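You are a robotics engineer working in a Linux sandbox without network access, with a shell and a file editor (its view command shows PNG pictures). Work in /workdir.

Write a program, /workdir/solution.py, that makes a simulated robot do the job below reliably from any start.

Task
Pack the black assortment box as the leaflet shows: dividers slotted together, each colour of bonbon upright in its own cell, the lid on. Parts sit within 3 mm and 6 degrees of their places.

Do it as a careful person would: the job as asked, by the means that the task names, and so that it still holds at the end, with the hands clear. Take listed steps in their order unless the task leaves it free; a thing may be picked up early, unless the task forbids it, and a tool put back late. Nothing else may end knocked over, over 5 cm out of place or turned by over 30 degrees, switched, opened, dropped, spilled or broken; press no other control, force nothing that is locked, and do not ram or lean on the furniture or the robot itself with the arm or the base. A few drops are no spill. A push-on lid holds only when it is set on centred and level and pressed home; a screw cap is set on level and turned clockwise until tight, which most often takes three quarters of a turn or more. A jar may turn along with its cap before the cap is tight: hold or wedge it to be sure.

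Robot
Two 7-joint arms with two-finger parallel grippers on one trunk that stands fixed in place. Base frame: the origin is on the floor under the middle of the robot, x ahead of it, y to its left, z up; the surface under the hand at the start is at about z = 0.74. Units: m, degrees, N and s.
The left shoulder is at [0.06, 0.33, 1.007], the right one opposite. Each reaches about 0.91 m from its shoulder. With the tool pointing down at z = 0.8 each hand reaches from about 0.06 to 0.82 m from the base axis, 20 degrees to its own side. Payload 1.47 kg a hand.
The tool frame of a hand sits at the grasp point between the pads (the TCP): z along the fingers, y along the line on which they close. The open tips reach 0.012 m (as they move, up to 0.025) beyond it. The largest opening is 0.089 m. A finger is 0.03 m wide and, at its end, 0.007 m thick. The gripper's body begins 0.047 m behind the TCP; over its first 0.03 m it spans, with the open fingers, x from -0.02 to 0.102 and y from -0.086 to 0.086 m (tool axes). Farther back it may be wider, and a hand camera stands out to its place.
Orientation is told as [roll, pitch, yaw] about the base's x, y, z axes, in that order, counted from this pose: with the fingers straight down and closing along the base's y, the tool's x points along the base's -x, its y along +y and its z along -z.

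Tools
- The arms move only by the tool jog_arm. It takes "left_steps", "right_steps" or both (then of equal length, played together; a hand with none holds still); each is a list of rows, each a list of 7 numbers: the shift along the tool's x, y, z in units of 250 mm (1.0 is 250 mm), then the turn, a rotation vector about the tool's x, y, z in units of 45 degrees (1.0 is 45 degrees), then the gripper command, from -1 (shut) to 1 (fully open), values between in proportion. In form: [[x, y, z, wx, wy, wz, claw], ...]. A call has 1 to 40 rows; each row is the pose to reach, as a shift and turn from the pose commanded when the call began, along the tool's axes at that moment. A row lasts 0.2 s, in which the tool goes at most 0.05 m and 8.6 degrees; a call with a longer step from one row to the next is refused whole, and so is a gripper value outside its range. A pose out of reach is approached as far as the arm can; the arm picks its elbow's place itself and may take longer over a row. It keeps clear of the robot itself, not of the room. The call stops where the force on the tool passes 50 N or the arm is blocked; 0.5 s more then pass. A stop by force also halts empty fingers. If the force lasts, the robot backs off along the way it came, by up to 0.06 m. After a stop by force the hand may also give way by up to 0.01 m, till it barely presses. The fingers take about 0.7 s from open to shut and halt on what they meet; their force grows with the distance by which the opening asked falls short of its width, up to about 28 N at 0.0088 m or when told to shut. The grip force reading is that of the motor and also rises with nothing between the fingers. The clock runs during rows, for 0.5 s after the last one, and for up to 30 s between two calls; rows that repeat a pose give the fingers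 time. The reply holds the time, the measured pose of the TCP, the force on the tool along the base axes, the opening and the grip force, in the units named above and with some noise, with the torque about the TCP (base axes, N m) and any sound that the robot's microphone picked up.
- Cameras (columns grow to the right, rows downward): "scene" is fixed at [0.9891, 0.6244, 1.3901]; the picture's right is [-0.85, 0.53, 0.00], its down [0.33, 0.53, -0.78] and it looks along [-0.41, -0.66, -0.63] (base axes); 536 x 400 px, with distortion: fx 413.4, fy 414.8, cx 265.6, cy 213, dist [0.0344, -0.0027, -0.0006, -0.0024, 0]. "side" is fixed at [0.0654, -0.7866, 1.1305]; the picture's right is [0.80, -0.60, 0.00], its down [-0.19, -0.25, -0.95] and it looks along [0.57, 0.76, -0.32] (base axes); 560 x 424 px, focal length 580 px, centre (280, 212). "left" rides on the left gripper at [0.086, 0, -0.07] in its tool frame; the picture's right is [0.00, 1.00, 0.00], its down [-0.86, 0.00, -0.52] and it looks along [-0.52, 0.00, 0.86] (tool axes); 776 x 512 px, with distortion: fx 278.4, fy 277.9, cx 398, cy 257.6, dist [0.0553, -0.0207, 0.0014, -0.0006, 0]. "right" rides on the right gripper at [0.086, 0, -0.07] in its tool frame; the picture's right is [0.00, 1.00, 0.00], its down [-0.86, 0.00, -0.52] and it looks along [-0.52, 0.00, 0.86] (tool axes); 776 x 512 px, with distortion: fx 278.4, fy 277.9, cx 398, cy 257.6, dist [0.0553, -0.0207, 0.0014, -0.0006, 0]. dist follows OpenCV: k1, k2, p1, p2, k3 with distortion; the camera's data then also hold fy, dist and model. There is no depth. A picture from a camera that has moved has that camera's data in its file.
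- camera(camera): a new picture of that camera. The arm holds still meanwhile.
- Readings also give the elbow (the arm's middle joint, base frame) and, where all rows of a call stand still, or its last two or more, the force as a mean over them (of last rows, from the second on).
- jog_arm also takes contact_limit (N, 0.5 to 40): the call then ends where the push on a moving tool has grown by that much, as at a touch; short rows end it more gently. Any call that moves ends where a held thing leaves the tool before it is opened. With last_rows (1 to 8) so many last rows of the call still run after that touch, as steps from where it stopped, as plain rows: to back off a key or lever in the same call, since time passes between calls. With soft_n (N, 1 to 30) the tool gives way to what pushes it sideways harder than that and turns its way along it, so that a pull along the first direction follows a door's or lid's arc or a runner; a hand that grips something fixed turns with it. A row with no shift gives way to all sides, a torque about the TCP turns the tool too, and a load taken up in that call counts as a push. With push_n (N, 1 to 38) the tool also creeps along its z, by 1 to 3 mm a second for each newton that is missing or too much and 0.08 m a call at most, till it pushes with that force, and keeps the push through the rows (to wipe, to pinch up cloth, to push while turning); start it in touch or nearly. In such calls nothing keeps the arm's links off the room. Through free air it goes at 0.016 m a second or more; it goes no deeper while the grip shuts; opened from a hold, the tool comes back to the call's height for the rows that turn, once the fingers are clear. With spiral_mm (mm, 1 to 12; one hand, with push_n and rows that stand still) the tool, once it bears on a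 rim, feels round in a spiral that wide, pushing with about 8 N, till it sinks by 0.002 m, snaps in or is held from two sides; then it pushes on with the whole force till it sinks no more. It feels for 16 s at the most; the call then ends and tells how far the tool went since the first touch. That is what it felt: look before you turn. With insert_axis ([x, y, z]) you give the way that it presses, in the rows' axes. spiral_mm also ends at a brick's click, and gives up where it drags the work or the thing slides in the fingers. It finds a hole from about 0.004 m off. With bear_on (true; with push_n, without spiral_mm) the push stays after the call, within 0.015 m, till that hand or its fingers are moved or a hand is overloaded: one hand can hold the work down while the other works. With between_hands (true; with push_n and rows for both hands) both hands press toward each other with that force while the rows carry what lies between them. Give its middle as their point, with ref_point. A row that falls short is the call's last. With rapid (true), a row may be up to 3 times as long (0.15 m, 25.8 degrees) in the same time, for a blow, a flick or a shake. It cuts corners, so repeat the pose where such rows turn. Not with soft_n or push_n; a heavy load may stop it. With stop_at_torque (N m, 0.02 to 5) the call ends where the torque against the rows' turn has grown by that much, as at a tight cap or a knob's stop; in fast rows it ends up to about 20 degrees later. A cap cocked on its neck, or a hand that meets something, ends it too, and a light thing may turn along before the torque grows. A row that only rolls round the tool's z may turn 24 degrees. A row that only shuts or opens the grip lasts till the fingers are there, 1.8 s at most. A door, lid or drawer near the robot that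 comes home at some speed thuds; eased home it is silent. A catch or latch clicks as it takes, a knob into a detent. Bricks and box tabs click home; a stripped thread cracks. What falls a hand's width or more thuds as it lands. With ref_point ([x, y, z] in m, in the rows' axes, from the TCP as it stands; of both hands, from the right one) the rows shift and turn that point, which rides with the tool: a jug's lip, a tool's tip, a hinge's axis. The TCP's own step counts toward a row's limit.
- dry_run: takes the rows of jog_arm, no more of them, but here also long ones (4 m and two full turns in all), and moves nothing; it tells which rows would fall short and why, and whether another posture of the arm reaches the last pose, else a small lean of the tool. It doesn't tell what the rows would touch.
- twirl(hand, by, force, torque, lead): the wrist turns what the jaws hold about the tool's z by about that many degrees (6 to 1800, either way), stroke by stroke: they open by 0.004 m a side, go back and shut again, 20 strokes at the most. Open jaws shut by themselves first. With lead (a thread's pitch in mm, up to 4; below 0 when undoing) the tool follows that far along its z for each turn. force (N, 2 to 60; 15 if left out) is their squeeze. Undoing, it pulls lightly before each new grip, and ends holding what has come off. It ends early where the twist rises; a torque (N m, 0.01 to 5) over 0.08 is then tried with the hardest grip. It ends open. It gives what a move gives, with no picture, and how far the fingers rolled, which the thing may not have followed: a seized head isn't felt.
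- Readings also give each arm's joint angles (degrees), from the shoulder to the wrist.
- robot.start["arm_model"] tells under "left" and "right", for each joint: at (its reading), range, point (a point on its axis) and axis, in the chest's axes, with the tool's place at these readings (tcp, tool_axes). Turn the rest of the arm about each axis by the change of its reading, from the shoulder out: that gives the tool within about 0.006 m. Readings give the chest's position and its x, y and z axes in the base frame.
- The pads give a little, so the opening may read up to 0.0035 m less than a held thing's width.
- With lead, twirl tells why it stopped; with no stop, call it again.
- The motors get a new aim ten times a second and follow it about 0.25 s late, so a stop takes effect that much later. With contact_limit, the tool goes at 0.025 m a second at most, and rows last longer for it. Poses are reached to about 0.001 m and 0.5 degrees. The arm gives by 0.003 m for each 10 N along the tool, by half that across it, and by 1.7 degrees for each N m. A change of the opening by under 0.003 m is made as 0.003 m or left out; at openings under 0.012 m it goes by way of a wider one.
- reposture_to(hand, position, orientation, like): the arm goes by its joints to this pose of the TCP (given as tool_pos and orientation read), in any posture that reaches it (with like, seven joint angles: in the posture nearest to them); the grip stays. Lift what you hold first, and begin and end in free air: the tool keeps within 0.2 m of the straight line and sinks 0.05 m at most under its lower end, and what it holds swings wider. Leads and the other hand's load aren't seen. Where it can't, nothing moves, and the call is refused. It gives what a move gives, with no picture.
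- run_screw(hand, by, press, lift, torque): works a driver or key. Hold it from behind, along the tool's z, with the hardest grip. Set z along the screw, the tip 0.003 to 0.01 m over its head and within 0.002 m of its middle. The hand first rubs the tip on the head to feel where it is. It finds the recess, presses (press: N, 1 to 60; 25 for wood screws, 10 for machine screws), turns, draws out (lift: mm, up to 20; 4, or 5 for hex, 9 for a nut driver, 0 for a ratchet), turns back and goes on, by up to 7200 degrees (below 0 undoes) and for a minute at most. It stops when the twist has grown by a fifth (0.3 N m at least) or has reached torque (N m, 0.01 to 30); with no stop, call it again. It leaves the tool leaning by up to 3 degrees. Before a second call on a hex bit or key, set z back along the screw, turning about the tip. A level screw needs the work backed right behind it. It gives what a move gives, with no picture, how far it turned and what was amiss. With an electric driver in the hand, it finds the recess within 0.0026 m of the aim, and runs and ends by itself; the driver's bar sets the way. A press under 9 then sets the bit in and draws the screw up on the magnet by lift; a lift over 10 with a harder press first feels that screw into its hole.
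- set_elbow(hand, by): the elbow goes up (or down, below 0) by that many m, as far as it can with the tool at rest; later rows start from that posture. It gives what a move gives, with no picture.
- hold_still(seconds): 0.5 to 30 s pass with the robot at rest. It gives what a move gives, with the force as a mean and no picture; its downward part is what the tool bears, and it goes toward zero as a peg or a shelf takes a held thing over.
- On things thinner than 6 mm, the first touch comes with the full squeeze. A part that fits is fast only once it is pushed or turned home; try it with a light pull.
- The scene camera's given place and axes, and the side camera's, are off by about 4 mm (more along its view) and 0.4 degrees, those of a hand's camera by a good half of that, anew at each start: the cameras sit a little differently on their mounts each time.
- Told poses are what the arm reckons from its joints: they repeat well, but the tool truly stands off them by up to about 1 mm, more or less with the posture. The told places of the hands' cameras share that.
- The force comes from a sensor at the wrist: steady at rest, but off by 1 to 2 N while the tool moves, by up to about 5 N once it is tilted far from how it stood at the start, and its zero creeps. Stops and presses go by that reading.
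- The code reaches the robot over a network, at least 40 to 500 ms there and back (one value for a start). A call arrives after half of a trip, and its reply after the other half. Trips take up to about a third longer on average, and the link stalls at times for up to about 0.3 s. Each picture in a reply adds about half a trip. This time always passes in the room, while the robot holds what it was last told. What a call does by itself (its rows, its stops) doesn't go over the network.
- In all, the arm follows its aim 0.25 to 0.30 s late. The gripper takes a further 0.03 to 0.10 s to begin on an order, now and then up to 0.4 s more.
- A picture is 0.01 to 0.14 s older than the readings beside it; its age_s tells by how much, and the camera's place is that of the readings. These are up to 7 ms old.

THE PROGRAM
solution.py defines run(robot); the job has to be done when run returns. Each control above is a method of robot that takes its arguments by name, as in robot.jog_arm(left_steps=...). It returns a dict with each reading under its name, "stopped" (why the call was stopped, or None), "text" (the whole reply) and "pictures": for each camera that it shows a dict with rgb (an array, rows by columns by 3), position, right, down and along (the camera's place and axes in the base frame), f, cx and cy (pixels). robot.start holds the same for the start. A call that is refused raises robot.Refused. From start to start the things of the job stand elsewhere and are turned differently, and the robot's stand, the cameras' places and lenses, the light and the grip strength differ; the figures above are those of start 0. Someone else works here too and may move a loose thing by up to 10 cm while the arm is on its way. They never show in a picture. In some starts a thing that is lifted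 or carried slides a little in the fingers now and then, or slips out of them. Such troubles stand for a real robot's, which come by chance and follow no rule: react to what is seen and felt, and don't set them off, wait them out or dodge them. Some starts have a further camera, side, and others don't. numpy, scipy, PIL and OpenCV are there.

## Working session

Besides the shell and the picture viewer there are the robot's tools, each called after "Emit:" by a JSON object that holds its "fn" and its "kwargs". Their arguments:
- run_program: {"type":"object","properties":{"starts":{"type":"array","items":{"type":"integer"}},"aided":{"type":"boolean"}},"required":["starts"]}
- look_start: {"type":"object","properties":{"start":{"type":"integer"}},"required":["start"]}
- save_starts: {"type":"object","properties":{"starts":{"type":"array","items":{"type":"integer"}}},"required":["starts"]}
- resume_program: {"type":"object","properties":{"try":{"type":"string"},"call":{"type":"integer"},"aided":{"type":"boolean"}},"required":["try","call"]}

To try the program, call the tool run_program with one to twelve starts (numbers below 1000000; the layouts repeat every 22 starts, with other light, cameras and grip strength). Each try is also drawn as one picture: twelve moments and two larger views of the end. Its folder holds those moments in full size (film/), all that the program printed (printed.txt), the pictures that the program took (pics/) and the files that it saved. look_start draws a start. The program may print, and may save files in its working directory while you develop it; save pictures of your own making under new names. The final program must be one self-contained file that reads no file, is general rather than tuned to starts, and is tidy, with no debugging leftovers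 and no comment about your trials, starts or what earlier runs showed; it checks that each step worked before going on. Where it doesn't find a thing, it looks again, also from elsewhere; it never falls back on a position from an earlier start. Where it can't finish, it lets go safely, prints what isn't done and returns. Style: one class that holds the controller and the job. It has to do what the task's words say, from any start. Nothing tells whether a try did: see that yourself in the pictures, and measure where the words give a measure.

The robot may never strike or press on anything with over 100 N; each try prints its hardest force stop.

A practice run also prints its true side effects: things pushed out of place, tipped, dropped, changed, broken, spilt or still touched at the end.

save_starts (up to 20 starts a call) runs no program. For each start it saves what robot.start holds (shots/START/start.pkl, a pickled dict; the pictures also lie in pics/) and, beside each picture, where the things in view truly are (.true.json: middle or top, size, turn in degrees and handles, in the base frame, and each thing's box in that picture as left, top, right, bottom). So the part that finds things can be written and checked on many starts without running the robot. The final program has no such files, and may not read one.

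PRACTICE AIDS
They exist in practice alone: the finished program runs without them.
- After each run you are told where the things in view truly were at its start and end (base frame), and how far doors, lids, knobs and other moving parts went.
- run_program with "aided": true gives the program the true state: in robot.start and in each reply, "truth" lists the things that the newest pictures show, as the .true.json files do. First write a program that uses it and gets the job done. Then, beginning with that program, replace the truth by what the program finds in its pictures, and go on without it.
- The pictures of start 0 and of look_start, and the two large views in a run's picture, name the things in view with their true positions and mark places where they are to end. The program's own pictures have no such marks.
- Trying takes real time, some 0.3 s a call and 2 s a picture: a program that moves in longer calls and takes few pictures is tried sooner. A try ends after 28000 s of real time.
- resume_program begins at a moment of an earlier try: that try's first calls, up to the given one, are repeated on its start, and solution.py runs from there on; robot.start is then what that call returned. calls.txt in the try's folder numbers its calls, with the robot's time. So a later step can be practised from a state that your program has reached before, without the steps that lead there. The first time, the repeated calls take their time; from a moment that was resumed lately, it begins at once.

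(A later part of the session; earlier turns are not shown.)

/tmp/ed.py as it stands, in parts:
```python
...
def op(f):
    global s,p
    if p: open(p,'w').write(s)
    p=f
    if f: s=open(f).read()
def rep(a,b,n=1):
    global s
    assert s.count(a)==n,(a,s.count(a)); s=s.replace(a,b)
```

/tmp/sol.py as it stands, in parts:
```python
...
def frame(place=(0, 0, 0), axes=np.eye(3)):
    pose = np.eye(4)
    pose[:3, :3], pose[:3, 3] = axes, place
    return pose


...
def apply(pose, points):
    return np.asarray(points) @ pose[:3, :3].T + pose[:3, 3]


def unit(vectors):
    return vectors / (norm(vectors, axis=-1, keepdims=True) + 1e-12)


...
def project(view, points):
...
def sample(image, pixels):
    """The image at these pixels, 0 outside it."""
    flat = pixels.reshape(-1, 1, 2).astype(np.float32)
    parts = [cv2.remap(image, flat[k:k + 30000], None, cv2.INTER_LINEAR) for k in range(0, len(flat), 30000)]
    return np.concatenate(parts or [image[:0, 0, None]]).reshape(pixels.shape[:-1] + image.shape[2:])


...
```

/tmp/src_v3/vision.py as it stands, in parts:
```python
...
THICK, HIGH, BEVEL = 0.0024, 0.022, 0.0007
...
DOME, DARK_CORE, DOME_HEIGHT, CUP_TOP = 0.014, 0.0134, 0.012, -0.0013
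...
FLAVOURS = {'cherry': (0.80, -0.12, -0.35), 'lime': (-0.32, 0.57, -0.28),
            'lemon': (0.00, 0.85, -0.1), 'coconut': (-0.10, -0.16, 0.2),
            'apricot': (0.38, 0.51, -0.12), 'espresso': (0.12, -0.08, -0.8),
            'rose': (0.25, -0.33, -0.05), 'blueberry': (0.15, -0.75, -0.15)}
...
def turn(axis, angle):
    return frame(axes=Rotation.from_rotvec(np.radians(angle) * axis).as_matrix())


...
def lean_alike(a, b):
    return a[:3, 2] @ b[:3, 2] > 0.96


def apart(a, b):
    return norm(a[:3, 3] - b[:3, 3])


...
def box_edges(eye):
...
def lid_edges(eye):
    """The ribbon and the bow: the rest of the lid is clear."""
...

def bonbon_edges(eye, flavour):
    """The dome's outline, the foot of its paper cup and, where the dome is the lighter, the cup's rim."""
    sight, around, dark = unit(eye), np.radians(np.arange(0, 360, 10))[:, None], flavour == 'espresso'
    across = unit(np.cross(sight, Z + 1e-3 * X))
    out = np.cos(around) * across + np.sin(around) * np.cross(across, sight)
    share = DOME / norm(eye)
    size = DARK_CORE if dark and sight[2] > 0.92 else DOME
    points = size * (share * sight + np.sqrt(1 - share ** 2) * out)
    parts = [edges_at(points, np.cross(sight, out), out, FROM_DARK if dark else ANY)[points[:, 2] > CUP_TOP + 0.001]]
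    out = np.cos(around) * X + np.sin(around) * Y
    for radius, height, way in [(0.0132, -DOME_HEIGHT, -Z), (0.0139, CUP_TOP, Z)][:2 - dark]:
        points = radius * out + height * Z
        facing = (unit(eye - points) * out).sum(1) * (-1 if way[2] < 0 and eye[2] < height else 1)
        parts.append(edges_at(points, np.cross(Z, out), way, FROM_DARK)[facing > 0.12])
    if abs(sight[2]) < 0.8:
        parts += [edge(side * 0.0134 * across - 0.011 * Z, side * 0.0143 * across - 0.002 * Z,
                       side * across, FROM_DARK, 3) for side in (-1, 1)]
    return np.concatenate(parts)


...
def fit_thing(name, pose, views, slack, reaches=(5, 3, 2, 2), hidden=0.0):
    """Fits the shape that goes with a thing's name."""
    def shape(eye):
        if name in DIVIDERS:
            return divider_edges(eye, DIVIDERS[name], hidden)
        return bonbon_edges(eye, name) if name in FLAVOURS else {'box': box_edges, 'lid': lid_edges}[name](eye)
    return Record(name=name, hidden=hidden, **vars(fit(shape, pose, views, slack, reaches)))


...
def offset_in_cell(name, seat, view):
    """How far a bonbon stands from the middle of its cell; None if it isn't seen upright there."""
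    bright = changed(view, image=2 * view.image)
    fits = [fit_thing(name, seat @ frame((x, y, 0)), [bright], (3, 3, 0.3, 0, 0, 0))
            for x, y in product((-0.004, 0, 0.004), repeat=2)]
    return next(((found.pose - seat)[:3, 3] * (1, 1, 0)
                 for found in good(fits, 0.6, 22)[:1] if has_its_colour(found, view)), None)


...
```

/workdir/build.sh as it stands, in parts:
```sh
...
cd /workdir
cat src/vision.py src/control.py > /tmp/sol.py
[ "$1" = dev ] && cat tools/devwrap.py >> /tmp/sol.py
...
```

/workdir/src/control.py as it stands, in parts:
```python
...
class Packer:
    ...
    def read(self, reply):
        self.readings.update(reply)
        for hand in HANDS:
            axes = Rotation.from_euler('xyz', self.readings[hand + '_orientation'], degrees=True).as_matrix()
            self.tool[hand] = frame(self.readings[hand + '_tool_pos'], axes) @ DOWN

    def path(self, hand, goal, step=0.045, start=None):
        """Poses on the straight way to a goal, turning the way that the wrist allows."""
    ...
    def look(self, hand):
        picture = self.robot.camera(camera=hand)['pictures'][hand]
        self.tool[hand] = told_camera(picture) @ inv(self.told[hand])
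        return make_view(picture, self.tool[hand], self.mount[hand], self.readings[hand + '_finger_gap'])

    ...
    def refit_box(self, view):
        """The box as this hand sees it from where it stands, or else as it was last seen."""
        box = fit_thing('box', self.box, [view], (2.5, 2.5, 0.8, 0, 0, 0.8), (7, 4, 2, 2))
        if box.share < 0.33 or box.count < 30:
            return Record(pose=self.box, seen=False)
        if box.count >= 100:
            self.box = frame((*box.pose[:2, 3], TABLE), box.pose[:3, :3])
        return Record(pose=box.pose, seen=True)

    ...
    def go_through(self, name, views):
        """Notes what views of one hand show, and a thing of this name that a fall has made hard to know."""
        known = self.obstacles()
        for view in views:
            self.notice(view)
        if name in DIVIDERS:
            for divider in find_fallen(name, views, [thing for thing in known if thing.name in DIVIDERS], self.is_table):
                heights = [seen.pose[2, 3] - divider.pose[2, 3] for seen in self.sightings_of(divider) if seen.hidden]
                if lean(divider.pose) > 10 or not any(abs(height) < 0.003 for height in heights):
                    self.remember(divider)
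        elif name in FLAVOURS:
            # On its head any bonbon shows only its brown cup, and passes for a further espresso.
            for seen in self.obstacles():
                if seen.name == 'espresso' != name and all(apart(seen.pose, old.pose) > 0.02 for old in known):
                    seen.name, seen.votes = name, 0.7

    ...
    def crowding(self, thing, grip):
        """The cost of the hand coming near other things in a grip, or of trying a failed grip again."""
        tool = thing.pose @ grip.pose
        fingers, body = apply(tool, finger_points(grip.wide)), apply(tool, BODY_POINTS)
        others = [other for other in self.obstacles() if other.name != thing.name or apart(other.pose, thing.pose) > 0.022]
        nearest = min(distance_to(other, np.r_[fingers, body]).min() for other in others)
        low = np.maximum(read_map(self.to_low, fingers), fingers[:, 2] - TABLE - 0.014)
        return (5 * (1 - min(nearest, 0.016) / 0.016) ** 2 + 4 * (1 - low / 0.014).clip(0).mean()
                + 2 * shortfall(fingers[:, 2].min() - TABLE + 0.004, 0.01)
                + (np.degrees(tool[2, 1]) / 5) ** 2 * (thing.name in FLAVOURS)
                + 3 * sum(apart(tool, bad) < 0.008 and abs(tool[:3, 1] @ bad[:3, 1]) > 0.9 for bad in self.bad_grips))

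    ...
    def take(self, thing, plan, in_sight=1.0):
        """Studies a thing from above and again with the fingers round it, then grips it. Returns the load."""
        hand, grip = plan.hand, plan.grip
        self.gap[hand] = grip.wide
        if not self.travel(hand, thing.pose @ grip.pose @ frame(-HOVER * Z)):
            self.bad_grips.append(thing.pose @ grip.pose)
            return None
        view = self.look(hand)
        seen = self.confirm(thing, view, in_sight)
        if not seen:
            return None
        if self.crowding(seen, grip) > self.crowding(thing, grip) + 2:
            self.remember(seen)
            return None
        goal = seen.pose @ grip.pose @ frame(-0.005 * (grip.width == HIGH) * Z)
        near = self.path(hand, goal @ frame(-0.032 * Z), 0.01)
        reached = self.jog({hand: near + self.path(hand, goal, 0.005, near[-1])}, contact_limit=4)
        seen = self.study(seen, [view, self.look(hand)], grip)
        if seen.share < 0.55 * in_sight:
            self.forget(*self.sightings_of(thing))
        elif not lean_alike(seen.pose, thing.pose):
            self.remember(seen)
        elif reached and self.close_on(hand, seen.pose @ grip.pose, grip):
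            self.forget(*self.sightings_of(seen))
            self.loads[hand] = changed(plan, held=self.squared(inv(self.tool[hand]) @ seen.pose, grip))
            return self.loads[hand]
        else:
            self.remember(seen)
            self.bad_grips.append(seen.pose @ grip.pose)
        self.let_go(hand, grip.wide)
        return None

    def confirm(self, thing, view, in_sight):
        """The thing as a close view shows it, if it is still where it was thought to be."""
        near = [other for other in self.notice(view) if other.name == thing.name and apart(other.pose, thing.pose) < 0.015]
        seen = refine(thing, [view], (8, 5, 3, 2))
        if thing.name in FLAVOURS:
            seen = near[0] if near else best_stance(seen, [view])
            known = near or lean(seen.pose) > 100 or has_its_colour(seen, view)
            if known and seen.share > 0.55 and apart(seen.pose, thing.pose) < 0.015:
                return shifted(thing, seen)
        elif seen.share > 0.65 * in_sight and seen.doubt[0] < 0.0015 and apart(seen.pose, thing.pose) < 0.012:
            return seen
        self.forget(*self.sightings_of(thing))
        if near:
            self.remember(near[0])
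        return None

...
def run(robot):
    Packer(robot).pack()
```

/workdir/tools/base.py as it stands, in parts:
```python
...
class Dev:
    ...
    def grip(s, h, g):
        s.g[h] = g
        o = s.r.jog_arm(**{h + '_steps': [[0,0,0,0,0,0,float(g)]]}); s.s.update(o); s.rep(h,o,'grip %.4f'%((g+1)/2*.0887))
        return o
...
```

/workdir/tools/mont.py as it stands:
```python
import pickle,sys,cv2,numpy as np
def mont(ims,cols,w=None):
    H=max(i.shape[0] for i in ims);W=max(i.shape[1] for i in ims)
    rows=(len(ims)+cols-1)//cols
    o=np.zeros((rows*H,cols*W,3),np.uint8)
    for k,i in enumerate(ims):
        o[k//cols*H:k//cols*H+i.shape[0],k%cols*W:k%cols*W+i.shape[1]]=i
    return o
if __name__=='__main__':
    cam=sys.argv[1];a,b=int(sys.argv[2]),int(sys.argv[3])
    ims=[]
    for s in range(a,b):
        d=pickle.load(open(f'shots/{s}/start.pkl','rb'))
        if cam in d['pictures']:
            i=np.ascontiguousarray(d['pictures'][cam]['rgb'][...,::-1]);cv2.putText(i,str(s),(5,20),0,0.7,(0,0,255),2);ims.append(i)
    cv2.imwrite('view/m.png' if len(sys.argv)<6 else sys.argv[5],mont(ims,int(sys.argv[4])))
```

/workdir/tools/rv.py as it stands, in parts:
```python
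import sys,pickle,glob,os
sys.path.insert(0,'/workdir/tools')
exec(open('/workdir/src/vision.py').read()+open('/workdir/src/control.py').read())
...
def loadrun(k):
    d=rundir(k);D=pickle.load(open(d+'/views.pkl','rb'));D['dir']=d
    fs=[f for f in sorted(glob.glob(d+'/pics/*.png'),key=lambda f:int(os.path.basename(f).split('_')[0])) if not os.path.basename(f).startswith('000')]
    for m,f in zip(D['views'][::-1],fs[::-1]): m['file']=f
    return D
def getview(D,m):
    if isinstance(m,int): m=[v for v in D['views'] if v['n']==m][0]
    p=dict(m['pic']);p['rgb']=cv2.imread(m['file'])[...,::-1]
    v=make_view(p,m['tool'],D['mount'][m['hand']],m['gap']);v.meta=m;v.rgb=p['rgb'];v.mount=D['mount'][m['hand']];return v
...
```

```bash
cd /workdir && cat > /tmp/e.py <<'EOF'
exec(open('tools/ed.py').read()); op('src/vision.py')
rep("    return a[:3, 2] @ b[:3, 2] > 0.96","    return a[:3, 2] @ b[:3, 2] > 0.88")
rep('''def bonbon_edges(eye, flavour):''','''def bonbon_edges(eye, flavour, in_cell):''')
rep("size = DARK_CORE if dark and sight[2] > 0.92 else DOME","size = DARK_CORE if dark and in_cell else DOME")
rep('''        return bonbon_edges(eye, name) if name in FLAVOURS else {'box': box_edges, 'lid': lid_edges}[name](eye)
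''','''        if name in FLAVOURS:
            return bonbon_edges(eye, name, hidden > 0)
        return box_edges(eye) if name == 'box' else lid_edges(eye)
''')
rep('''    """Fits the shape that goes with a thing's name."""''','''    """Fits the shape that goes with a thing's name; hidden is how deep the thing stands in a slot or cell."""''')
rep("[bright], (3, 3, 0.3, 0, 0, 0))","[bright], (3, 3, 0.3, 0, 0, 0), hidden=HIGH)")
op('src/control.py')
rep("if box.share < 0.33 or box.count < 30:","if box.share < 0.33 or box.count < 18:")
rep("seen.doubt[0] < 0.0015 and","seen.doubt[0] < 0.0022 and")
rep('''                + 3 * sum(apart(tool, bad) < 0.008 and abs(tool[:3, 1] @ bad[:3, 1]) > 0.9 for bad in self.bad_grips))''',
'''                + sum(cost for bad, cost in self.bad_grips if apart(tool, bad) < 0.008 and (tool[:3, :3] * bad[:3, :3]).sum() > 2.8))''')
rep('''            self.bad_grips.append(thing.pose @ grip.pose)
            return None
        view = self.look(hand)
        seen = self.confirm(thing, view, in_sight)
        if not seen:
            return None
''','''            self.bad_grips.append((thing.pose @ grip.pose, 3.0))
            return None
        self.bad_grips.append((thing.pose @ grip.pose, 0.4))
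        view = self.look(hand)
        seen = self.confirm(thing, view, in_sight)
        if not seen:
            return None
''')
rep("self.bad_grips.append(seen.pose @ grip.pose)","self.bad_grips += [(seen.pose @ grip.pose @ turn(Z, flip), 3.0) for flip in (0, 180)]")
op(None)
EOF
python /tmp/e.py; ls shots | wc -l; ls shots/5; ls pics | head; ls view | head
```

```text
40
pics
start.pkl
a.png
b.png
m1.png
m2.png
```

View /workdir/runs/035_start52/film.png

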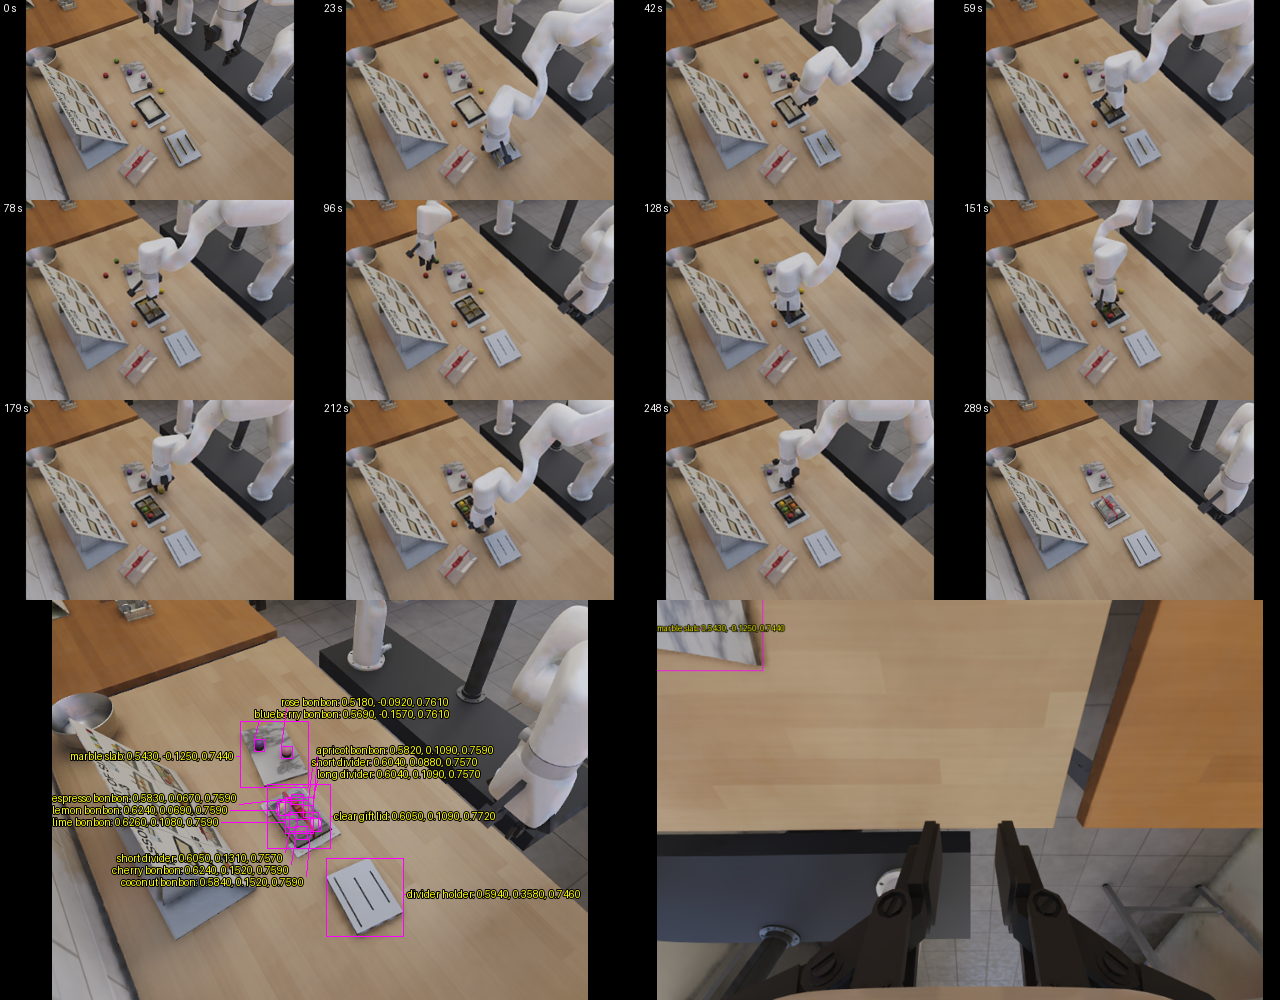

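```bash
cd /workdir && ls shots/5/pics; cat > /tmp/leaf.py <<'EOF'
import sys; sys.path.insert(0,'/workdir/tools')
from rv import *
def leaflet(run):
    D=loadrun(run); best=None
    Ls=[t for m in D['views'] for t in m['truth'] if 'leaflet' in t['name']]
    if not Ls: return None
    t=Ls[0]; c=np.array(t['centre']); 
    P=frame(c)@turn(Z,t['yaw']+90)@turn(Y,TILT)
    u,w=np.meshgrid(np.linspace(0.19,-0.19,640),np.linspace(0.135,-0.135,450))
    G=apply(P,np.dstack([u*0+OFF,u,w]))
    for m in D['views']:
        if 'file' not in m: continue
        cam=m['tool']@D['mount'][m['hand']]
        d=unit(c-cam[:3,3])
        if d@cam[:3,2]<0.6: continue
        v=getview(D,m); px=project(v,G[::10,::10]); vis=(sample(v.clear,px)>0).mean()
        sc=vis**3*abs(d@P[:3,0])/norm(c-cam[:3,3])**2
        if best is None or sc>best[0]: best=(sc,v)
    v=best[1]; im=sample(v.rgb,project(v,G))[...,::-1].copy()
    cv2.putText(im,run[4:],(5,20),0,0.7,(0,0,255),2); return im
TILT,OFF=20,-0.0
ims=[leaflet(r) for r in sys.argv[1:]]
ims=[i for i in ims if i is not None]
while len(ims)%2: ims.append(ims[0]*0)
cv2.imwrite('/tmp/o.png',np.vstack([np.hstack(ims[k:k+2]) for k in range(0,len(ims),2)]))
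EOF
python /tmp/leaf.py 035_start44 035_start45 035_start46 035_start48
```

```text
000_left.json
000_left.png
000_left.true.json
000_right.json
000_right.png
000_right.true.json
000_scene.json
000_scene.png
000_scene.true.json
000_side.json
000_side.png
000_side.true.jsonTraceback (most recent call last):
  File "/tmp/leaf.py", line 22, in <module>
    ims=[leaflet(r) for r in sys.argv[1:]]
         ~~~~~~~^^^
  File "/tmp/leaf.py", line 19, in leaflet
    v=best[1]; im=sample(v.rgb,project(v,G))[...,::-1].copy()
      ~~~~^^^
TypeError: 'NoneType' object is not subscriptable
```

View /tmp/o.png

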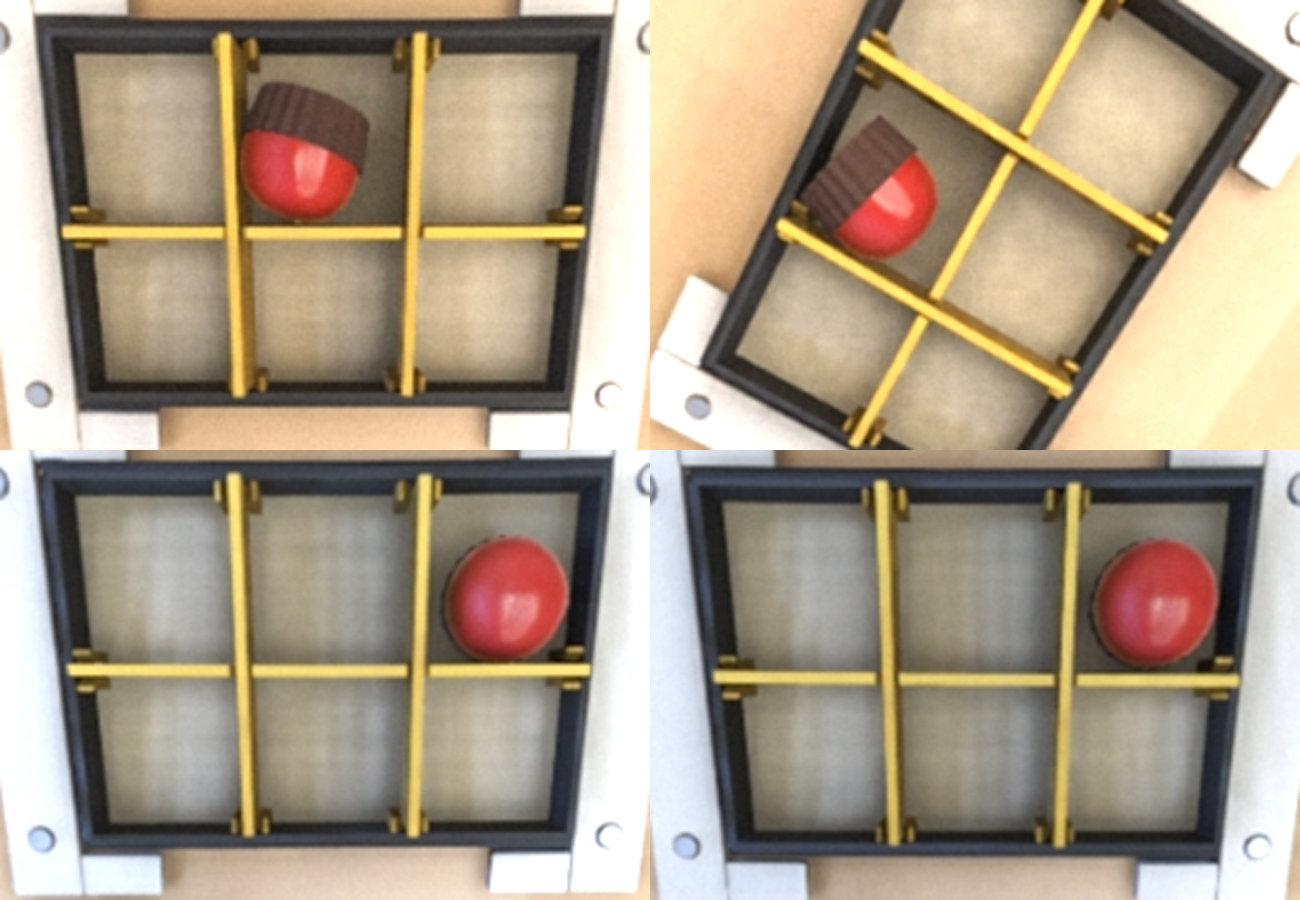

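```bash
cd /workdir; ls; wc src/*.py; cat /tmp/leaf.py
```

```text
build.sh
pics
runs
shots
solution.py
src
start0
tools
view
  806  4985 41450 src/control.py
  607  4135 30204 src/vision.py
 1413  9120 71654 total
import sys; sys.path.insert(0,'/workdir/tools')
from rv import *
def leaflet(run):
    D=loadrun(run); best=None
    Ls=[t for m in D['views'] for t in m['truth'] if 'leaflet' in t['name']]
    if not Ls: return None
    t=Ls[0]; c=np.array(t['centre']); 
    P=frame(c)@turn(Z,t['yaw']+90)@turn(Y,TILT)
    u,w=np.meshgrid(np.linspace(0.19,-0.19,640),np.linspace(0.135,-0.135,450))
    G=apply(P,np.dstack([u*0+OFF,u,w]))
    for m in D['views']:
        if 'file' not in m: continue
        cam=m['tool']@D['mount'][m['hand']]
        d=unit(c-cam[:3,3])
        if d@cam[:3,2]<0.6: continue
        v=getview(D,m); px=project(v,G[::10,::10]); vis=(sample(v.clear,px)>0).mean()
        sc=vis**3*abs(d@P[:3,0])/norm(c-cam[:3,3])**2
        if best is None or sc>best[0]: best=(sc,v)
    v=best[1]; im=sample(v.rgb,project(v,G))[...,::-1].copy()
    cv2.putText(im,run[4:],(5,20),0,0.7,(0,0,255),2); return im
TILT,OFF=20,-0.0
ims=[leaflet(r) for r in sys.argv[1:]]
ims=[i for i in ims if i is not None]
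while len(ims)%2: ims.append(ims[0]*0)
cv2.imwrite('/tmp/o.png',np.vstack([np.hstack(ims[k:k+2]) for k in range(0,len(ims),2)]))
```

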